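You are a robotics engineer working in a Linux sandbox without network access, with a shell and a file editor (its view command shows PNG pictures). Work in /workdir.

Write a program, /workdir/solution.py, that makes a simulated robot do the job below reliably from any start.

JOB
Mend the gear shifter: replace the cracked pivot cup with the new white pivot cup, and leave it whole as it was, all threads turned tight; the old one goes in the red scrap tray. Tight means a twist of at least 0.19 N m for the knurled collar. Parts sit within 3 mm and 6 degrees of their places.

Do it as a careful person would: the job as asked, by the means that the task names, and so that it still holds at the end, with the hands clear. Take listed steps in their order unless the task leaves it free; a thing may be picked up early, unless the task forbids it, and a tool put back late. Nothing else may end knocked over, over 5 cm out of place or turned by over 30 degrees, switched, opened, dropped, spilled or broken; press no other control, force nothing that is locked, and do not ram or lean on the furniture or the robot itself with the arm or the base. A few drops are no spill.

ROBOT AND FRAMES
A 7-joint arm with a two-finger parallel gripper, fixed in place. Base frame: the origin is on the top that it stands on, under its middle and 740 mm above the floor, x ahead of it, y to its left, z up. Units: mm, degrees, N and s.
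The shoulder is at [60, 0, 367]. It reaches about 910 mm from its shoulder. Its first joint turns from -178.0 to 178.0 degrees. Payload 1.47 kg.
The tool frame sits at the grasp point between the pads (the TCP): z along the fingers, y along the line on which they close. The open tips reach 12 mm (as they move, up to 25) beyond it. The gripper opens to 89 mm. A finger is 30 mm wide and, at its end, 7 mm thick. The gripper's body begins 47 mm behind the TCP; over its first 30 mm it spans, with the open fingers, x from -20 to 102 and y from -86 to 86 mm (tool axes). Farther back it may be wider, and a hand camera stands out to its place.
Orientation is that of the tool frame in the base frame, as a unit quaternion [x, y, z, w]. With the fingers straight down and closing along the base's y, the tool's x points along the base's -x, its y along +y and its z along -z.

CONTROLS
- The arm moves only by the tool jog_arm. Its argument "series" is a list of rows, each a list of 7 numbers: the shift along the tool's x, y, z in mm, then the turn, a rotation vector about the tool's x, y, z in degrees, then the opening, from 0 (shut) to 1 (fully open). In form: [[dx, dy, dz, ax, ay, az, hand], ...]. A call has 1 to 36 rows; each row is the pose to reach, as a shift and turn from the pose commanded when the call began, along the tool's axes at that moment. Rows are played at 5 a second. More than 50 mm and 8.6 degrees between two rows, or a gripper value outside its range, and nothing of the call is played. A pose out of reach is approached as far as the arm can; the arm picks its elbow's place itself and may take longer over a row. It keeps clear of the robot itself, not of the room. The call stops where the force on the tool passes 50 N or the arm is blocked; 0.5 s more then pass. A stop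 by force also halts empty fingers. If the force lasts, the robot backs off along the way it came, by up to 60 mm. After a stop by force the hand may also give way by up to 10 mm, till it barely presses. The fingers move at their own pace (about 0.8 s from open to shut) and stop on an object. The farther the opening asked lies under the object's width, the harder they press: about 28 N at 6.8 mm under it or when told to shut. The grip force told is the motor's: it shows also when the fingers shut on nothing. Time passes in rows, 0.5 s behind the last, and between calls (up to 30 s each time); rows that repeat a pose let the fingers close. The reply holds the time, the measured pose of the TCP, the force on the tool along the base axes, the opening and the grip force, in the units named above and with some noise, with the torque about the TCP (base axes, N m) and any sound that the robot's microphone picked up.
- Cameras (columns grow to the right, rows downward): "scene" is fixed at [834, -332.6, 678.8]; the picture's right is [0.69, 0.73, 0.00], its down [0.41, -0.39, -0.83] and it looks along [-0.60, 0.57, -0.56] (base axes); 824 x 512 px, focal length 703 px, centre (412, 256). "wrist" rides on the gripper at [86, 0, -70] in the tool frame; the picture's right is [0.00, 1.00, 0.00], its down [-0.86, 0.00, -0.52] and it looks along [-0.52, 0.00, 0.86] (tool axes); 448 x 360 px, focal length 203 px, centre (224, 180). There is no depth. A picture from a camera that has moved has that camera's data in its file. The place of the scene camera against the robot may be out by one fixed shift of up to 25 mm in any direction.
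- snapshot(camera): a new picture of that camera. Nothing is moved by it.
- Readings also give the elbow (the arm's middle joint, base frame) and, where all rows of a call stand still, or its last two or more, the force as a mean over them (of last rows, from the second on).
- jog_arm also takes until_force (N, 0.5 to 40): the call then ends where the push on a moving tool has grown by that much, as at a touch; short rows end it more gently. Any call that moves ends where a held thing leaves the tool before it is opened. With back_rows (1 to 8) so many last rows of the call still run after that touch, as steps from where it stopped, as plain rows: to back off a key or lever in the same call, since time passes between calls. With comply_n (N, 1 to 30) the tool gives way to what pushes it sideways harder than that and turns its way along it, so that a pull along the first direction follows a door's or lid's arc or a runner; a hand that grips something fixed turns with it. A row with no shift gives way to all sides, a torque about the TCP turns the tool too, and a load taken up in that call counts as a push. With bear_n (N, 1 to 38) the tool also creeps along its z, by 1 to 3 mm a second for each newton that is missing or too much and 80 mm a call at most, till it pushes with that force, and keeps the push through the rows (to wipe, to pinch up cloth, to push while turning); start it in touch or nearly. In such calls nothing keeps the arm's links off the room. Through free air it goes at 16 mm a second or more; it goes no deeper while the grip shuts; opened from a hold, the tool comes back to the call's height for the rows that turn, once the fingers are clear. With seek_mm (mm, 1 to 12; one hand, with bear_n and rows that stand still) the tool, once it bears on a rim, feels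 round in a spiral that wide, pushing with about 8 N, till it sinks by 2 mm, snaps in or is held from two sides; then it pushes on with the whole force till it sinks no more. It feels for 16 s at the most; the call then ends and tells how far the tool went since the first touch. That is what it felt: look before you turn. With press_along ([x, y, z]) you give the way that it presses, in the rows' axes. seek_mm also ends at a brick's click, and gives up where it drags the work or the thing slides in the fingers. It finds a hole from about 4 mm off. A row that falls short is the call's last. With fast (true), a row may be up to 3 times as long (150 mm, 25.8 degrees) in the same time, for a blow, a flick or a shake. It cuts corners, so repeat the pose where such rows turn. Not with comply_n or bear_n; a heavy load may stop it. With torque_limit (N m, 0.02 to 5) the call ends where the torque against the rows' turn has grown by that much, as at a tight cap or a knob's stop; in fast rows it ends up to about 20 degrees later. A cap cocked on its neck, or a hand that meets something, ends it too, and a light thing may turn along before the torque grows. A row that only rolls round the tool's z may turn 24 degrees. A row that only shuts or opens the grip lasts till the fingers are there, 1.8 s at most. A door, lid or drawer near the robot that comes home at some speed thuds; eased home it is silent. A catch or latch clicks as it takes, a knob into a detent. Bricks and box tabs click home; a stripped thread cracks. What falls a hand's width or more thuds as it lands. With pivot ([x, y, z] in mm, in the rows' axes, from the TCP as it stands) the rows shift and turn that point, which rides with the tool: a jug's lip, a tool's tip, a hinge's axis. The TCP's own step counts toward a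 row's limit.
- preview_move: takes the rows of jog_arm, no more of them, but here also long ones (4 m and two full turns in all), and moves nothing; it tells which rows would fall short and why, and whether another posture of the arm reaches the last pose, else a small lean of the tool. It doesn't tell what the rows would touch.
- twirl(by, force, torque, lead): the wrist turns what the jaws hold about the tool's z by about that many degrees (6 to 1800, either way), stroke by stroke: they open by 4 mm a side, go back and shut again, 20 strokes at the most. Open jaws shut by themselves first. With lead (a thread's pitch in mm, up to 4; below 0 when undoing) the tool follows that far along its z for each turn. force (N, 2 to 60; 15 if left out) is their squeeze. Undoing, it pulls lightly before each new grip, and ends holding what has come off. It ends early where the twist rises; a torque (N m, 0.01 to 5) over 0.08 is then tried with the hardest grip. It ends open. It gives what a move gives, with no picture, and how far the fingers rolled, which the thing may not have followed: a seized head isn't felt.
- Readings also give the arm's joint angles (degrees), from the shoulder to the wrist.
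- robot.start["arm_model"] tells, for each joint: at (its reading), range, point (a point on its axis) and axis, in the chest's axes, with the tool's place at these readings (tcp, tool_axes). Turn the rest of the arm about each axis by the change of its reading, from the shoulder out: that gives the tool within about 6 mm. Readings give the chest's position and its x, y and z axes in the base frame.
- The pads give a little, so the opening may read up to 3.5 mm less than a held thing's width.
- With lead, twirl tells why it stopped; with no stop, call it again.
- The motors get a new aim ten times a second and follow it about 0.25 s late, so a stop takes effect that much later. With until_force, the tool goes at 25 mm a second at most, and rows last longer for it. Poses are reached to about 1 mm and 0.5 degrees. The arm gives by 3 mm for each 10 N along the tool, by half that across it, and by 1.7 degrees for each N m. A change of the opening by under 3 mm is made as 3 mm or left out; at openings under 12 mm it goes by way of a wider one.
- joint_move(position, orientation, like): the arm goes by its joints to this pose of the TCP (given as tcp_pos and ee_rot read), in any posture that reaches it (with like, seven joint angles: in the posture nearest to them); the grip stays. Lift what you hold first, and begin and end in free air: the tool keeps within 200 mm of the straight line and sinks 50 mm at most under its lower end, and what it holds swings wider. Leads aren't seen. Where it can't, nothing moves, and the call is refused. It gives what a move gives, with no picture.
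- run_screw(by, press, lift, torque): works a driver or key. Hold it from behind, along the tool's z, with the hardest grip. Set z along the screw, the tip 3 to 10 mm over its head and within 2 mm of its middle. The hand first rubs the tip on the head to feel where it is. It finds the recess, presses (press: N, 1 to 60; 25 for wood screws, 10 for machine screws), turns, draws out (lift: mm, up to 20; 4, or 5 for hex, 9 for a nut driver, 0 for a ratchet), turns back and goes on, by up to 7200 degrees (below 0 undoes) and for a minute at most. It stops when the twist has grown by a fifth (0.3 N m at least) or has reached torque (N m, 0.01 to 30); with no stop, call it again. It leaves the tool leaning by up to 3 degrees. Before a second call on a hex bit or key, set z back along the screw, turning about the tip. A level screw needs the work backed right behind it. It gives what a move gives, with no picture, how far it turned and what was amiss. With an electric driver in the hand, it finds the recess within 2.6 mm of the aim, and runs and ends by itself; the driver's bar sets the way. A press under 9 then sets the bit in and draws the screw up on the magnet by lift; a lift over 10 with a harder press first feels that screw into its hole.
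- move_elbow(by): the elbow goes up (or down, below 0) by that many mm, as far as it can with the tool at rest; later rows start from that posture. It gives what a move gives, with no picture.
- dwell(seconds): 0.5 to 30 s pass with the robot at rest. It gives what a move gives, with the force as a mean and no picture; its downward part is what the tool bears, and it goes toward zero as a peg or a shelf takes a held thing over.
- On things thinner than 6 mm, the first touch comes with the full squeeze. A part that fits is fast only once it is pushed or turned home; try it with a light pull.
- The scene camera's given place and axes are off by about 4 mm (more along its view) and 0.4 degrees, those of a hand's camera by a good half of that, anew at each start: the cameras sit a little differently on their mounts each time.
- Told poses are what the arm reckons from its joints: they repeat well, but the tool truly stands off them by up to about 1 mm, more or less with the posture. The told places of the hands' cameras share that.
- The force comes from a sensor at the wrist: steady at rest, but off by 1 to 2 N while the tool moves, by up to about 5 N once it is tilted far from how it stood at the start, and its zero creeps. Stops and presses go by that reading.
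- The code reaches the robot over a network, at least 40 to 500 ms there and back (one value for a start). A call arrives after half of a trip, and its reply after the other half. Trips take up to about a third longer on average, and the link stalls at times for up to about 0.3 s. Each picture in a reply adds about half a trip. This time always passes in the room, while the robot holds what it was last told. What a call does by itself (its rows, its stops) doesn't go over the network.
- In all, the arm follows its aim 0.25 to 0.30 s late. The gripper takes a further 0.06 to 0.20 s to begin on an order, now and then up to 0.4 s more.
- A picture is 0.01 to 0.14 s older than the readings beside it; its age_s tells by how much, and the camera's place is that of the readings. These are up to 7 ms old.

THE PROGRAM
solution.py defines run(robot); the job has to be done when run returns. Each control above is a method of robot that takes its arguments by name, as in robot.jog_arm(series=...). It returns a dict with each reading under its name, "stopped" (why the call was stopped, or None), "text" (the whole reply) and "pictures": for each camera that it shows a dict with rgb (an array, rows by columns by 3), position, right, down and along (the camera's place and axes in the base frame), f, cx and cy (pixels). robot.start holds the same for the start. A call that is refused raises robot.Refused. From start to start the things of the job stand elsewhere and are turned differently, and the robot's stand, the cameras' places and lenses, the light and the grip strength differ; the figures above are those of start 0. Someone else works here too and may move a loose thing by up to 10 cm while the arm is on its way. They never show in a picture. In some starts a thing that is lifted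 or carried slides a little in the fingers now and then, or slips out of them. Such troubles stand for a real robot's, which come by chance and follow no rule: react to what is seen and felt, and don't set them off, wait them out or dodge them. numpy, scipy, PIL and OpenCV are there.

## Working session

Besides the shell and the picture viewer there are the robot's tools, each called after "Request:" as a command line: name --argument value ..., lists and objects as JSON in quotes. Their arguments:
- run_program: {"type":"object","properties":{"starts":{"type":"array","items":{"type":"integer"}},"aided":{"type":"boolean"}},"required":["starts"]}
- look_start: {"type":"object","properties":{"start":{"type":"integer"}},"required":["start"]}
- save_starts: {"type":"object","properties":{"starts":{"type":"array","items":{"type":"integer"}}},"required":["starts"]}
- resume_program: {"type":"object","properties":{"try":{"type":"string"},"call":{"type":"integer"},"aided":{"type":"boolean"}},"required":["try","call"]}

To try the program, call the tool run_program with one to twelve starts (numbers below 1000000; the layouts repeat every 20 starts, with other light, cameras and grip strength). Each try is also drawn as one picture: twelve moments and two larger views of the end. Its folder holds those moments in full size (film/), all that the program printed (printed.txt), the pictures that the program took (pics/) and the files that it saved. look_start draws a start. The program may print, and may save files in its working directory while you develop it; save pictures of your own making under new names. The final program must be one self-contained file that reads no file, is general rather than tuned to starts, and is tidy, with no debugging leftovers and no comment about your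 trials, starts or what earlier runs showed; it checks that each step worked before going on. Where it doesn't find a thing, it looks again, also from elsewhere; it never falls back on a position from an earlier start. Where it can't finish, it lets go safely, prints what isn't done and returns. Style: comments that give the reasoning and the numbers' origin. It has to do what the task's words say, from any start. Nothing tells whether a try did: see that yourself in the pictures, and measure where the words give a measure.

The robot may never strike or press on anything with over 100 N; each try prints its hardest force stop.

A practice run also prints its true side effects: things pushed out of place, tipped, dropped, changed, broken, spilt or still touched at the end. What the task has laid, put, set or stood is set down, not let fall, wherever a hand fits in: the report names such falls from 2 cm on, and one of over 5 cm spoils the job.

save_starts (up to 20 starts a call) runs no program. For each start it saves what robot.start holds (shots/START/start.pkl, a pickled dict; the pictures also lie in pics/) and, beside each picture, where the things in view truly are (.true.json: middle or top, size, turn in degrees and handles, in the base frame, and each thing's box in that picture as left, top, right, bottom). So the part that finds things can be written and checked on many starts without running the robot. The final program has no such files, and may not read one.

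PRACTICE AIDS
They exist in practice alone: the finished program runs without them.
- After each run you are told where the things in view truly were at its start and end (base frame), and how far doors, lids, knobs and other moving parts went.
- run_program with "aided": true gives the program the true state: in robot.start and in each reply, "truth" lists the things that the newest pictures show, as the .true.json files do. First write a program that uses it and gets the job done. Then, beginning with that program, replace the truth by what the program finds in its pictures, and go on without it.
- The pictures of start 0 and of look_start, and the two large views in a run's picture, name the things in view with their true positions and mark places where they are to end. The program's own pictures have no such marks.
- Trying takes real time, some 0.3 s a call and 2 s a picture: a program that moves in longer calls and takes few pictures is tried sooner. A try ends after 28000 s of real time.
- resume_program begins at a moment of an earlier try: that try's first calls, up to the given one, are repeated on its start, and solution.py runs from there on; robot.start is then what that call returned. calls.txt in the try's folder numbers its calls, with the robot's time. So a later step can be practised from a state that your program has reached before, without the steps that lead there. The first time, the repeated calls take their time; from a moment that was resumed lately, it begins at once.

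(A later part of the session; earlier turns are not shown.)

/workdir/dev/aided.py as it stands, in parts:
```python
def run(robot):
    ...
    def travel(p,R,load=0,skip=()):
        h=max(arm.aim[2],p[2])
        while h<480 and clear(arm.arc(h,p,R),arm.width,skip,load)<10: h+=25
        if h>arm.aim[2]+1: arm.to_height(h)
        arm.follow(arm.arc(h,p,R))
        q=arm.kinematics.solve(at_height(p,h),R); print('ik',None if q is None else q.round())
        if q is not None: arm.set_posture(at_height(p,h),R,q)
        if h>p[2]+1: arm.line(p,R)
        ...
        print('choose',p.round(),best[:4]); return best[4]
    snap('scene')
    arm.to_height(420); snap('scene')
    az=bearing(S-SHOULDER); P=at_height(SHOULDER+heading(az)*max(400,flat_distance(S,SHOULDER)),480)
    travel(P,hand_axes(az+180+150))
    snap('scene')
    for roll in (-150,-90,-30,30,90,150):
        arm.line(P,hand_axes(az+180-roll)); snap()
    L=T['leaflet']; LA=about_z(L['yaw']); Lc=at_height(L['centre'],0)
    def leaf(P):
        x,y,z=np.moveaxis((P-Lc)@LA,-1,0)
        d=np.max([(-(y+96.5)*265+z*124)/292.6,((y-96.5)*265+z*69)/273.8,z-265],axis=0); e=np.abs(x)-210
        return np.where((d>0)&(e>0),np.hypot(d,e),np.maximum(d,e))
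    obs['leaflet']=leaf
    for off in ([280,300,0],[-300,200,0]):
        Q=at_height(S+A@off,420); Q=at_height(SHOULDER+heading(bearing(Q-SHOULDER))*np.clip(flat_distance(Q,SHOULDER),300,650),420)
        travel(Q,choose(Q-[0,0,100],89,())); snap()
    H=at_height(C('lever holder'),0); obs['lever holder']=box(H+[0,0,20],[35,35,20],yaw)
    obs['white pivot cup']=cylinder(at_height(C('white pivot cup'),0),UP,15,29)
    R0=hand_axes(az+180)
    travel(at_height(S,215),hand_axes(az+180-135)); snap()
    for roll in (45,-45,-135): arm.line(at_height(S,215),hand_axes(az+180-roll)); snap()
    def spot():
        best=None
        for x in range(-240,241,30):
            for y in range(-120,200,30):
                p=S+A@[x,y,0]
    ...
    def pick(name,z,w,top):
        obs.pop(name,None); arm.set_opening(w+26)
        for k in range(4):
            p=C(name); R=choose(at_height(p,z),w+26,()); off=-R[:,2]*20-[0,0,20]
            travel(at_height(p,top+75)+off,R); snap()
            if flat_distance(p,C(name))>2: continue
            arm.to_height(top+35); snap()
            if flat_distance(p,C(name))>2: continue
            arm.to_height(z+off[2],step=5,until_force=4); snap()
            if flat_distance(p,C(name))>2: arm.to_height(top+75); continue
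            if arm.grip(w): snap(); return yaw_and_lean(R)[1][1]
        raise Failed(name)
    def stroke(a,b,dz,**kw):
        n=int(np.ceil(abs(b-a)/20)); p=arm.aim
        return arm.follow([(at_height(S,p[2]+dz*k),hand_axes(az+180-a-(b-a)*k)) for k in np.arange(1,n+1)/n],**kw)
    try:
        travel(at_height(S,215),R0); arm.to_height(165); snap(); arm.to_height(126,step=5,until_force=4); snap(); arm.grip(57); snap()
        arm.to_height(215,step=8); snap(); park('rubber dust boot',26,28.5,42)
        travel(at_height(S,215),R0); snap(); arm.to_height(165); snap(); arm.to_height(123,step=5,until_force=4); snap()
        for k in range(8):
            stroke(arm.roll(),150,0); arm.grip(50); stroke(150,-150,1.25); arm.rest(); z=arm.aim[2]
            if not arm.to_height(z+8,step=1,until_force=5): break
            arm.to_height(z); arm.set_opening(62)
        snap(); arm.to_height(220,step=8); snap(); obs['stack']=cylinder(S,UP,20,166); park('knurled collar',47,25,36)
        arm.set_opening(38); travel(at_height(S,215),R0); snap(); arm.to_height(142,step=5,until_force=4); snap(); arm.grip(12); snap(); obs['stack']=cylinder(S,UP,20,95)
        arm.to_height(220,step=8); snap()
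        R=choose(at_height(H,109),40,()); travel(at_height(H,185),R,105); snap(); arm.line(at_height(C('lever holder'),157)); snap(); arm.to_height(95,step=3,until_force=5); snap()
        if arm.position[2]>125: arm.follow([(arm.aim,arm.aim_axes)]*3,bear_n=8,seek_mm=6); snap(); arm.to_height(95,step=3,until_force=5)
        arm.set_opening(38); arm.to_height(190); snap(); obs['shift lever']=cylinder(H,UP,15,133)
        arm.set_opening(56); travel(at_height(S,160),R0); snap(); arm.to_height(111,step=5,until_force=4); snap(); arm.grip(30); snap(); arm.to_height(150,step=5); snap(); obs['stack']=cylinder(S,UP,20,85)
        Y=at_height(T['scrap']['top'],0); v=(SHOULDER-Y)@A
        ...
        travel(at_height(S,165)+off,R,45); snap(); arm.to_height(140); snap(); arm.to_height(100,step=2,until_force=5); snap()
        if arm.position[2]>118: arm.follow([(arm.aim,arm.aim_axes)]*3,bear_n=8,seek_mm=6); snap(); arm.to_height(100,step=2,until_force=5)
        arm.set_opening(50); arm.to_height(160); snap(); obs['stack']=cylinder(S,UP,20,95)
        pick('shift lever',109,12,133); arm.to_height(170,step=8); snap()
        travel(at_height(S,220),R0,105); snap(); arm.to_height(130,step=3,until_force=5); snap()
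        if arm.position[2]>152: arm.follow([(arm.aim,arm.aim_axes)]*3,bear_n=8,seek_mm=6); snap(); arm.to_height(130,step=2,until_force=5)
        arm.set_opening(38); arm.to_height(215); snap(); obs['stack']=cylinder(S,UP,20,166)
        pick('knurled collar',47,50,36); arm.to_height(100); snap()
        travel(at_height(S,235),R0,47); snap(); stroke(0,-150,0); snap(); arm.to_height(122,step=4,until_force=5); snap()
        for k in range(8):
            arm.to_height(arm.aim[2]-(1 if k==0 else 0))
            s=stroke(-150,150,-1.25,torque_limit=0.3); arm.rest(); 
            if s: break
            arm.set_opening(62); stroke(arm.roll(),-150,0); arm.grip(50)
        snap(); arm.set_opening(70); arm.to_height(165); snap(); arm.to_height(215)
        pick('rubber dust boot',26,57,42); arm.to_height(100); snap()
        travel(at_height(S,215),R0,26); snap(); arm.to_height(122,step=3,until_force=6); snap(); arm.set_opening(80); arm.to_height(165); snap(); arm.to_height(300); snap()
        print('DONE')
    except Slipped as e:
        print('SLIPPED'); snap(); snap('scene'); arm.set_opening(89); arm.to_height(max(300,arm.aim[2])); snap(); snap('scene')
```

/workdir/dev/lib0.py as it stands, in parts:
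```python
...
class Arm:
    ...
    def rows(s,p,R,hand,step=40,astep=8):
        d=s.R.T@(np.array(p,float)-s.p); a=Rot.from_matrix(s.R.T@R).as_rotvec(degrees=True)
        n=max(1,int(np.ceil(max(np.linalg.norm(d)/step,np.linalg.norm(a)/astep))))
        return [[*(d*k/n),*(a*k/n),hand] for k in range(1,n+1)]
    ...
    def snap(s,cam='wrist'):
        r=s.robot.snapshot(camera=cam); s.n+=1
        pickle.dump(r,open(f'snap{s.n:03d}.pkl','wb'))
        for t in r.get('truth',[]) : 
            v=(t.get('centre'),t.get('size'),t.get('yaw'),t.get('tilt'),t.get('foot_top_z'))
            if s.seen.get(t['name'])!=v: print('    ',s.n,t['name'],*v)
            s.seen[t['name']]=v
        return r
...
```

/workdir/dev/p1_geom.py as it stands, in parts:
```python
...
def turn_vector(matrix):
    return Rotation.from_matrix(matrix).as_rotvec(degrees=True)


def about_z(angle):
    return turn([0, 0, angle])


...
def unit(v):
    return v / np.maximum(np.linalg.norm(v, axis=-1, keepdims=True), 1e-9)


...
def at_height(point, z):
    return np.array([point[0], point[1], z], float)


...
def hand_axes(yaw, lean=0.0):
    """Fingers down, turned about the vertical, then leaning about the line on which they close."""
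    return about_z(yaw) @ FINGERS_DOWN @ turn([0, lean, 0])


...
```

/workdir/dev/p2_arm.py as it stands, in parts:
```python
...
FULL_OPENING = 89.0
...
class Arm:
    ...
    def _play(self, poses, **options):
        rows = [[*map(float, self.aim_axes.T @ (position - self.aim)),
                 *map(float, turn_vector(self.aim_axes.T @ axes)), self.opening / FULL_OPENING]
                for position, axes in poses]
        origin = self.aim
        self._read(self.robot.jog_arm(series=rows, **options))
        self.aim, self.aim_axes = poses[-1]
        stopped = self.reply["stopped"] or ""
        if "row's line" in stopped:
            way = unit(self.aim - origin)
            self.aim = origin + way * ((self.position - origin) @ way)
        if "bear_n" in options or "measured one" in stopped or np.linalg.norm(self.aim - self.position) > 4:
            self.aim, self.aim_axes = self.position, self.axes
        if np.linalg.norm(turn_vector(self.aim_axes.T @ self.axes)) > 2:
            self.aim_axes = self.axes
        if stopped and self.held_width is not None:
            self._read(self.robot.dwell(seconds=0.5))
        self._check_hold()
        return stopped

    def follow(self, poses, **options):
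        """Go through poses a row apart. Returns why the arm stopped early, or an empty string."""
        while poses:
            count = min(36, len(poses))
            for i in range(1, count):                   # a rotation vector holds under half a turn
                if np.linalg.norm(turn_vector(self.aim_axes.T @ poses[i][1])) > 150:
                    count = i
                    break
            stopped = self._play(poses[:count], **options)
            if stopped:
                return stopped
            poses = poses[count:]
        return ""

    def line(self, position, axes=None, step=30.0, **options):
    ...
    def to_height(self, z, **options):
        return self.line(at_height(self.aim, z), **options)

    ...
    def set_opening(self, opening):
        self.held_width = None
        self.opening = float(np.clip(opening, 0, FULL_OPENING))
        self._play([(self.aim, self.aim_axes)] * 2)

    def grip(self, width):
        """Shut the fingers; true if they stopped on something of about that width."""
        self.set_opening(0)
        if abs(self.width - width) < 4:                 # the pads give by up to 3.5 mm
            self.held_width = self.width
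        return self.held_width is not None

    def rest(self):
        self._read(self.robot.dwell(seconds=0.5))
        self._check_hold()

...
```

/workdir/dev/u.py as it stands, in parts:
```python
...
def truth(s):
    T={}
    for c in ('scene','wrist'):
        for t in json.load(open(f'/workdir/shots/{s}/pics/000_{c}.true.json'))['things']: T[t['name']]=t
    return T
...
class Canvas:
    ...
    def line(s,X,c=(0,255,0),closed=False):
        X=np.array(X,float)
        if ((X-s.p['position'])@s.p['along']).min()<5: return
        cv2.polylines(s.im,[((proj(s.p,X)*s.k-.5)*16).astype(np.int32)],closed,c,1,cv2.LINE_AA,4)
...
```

View /workdir/dev/a.png

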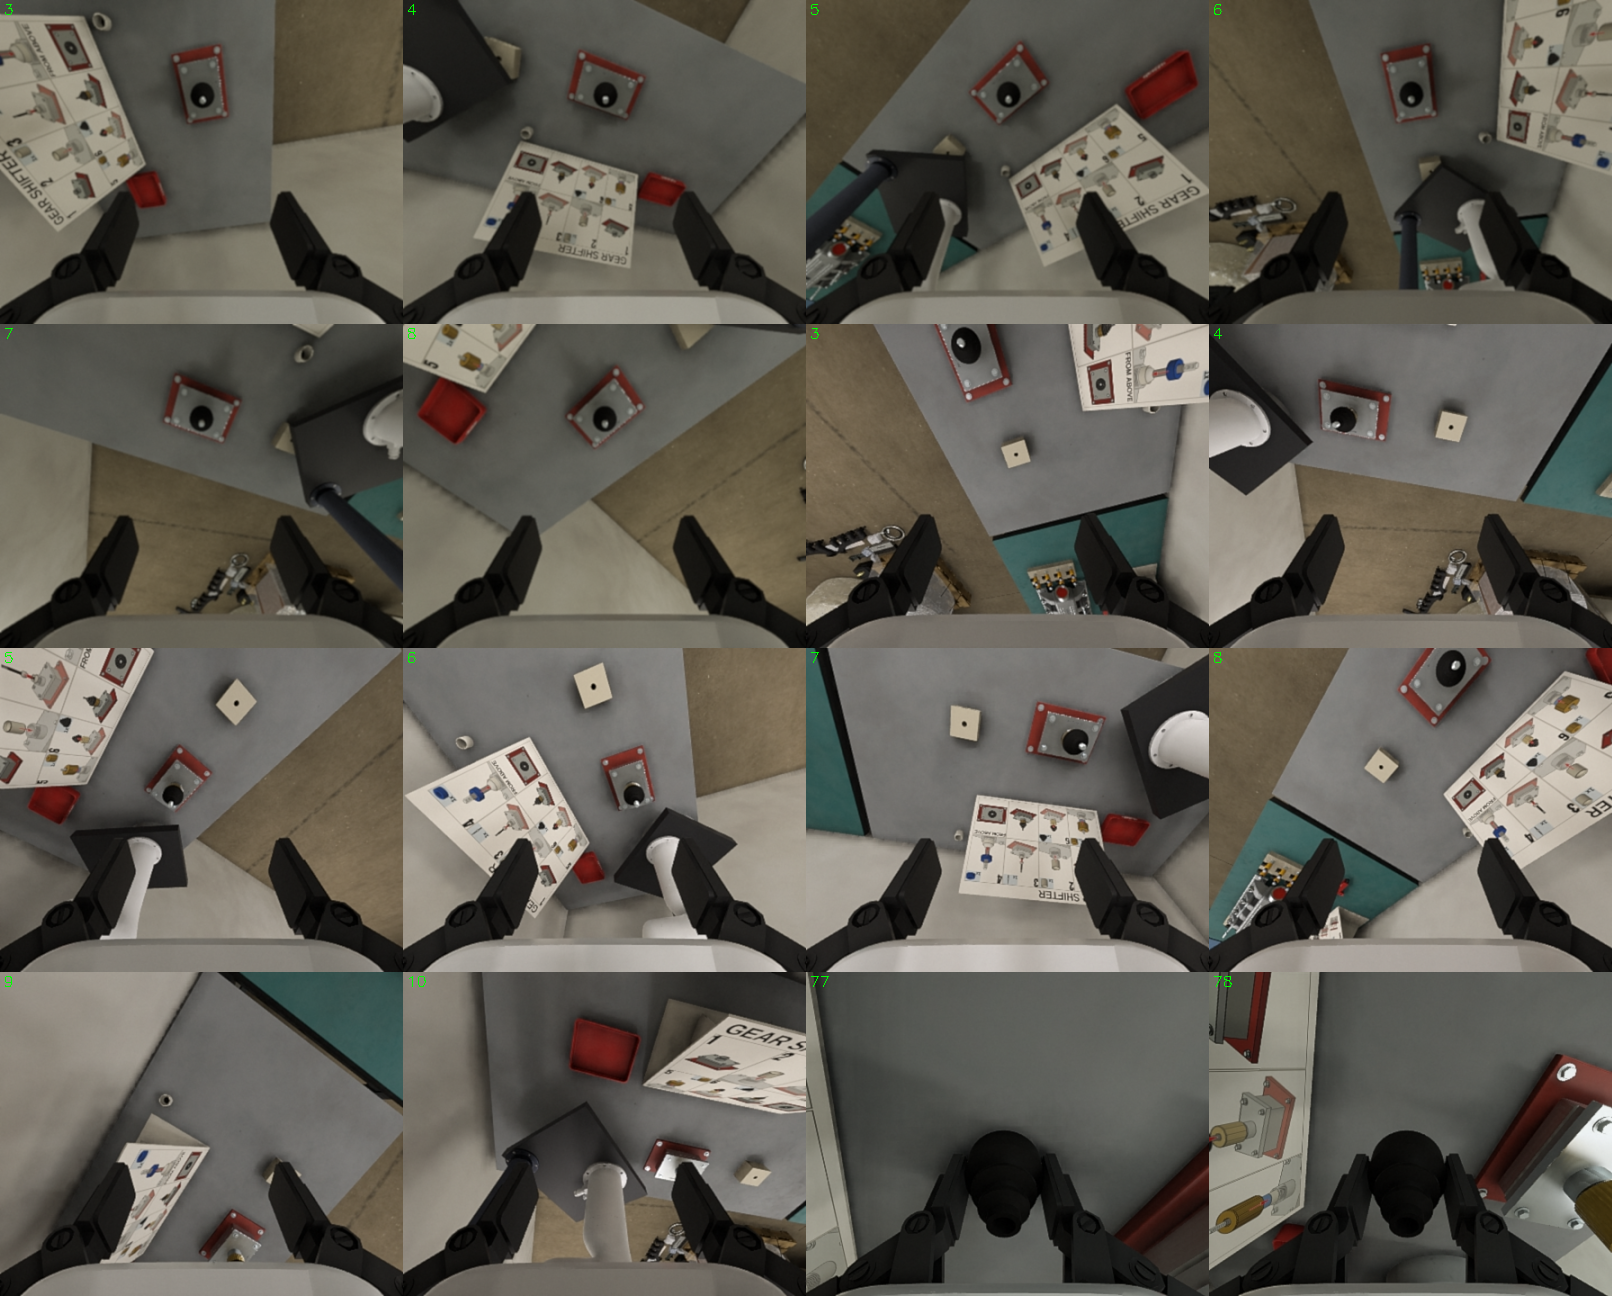

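```bash
cd /workdir/dev; python3 - <<'E'
from u import *
s=open('p2_arm.py').read()
old=s[s.index("        rows = [[*map(float, self.aim_axes.T"):s.index("        origin = self.aim\n")]
s=s.replace(old,"""        rows, rotation = [], np.zeros(3)
        for position, axes in poses:
            short = turn_vector(self.aim_axes.T @ axes)
            rotation = min(short, short - 360 * unit(short), key=lambda r: np.linalg.norm(r - rotation))
            row = np.r_[self.aim_axes.T @ (position - self.aim), rotation, self.opening / FULL_OPENING]
            rows.append(row.tolist())
""")
old=s[s.index("        while poses:\n"):s.index('        return ""\n')]
s=s.replace(old,"""        for first in range(0, len(poses), 36):
            stopped = self._play(poses[first:first + 36], **options)
            if stopped:
                return stopped
""")
s=s.replace("if stopped and self.held_width is not None:","if stopped and \"asked\" not in stopped and self.held_width is not None:")
s=s.replace('''    def grip(self, width):
        """Shut the fingers; true if they stopped on something of about that width."""
        self.set_opening(0)
        if abs(self.width - width) < 4: ''','''    def grip(self, width, opening=0.0):
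        """Shut the fingers; true if they stopped on something of about that width."""
        self.set_opening(opening)
        if abs(self.width - width) < 7: ''')
open('p2_arm.py','w').write(s)
tab={}
for k in range(20):
    T=truth(k)
    if 'leaflet' in T: tab[tuple(T['white pivot cup']['centre'][:2])]={kk:T['leaflet'][kk] for kk in('centre','yaw')}
tab[(530.,184.)]={'centre':[381.,419,133],'yaw':-1}
s=open('aided.py').read()
s=s.replace("    L=T['leaflet'];",f"""    TAB={tab}
    T.setdefault('lever holder',dict(centre=S+A@[270,20,20])); T.setdefault('scrap',dict(top=S+A@[-320,270,4]))
    if 'leaflet' not in T and tuple(C('white pivot cup')[:2]) in TAB: T['leaflet']=TAB[tuple(C('white pivot cup')[:2])]
    if 'leaflet' not in T:
        travel(at_height(S,215),hand_axes(az+180-135)); snap()
        for roll in (45,-45,-135): arm.line(at_height(S,215),hand_axes(az+180-roll)); snap()
        travel(at_height(S,215),hand_axes(az+180)); arm.to_height(165); snap(); arm.to_height(126,step=5,until_force=4); snap()
        return
    L=T['leaflet'];""")
s=s.replace("if arm.grip(w): snap()","if arm.grip(w,51 if w==57 else 0): snap()")
s=s.replace("arm.grip(57); snap()","arm.grip(57,51); snap()")
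s=s.replace("stroke(arm.roll(),150,0); arm.grip(50); stroke(150,-150,1.25); arm.rest(); z=arm.aim[2]\n            if not arm.to_height(z+8,step=1,until_force=5): break\n            arm.to_height(z); arm.set_opening(62)",
 "stroke(arm.roll(),128,0); arm.grip(50); stroke(128,-128,1.07); z=arm.aim[2]\n            if k>=4:\n                if not arm.to_height(z+8,step=1,until_force=5): break\n                arm.to_height(z)\n            arm.set_opening(62)")
s=s.replace("stroke(0,-150,0)","stroke(0,-128,0)").replace("s=stroke(-150,150,-1.25,torque_limit=0.3); arm.rest(); ","s=stroke(-128,128,-1.07,torque_limit=0.2)").replace("stroke(arm.roll(),-150,0)","stroke(arm.roll(),-128,0)")
s=s.replace("            arm.to_height(arm.aim[2]-(1 if k==0 else 0))\n","            if k==0: arm.to_height(arm.aim[2]-0.7)\n")
s=s.replace("        snap(); arm.set_opening(70)","        snap()\n        for k in range(10): arm.line(arm.aim,about_z(-3)@arm.aim_axes)\n        snap(); arm.set_opening(70)")
open('aided.py','w').write(s)
E
cat p1_geom.py p2_arm.py aided.py log.py > ../solution.py
```

```text
(no output)
```

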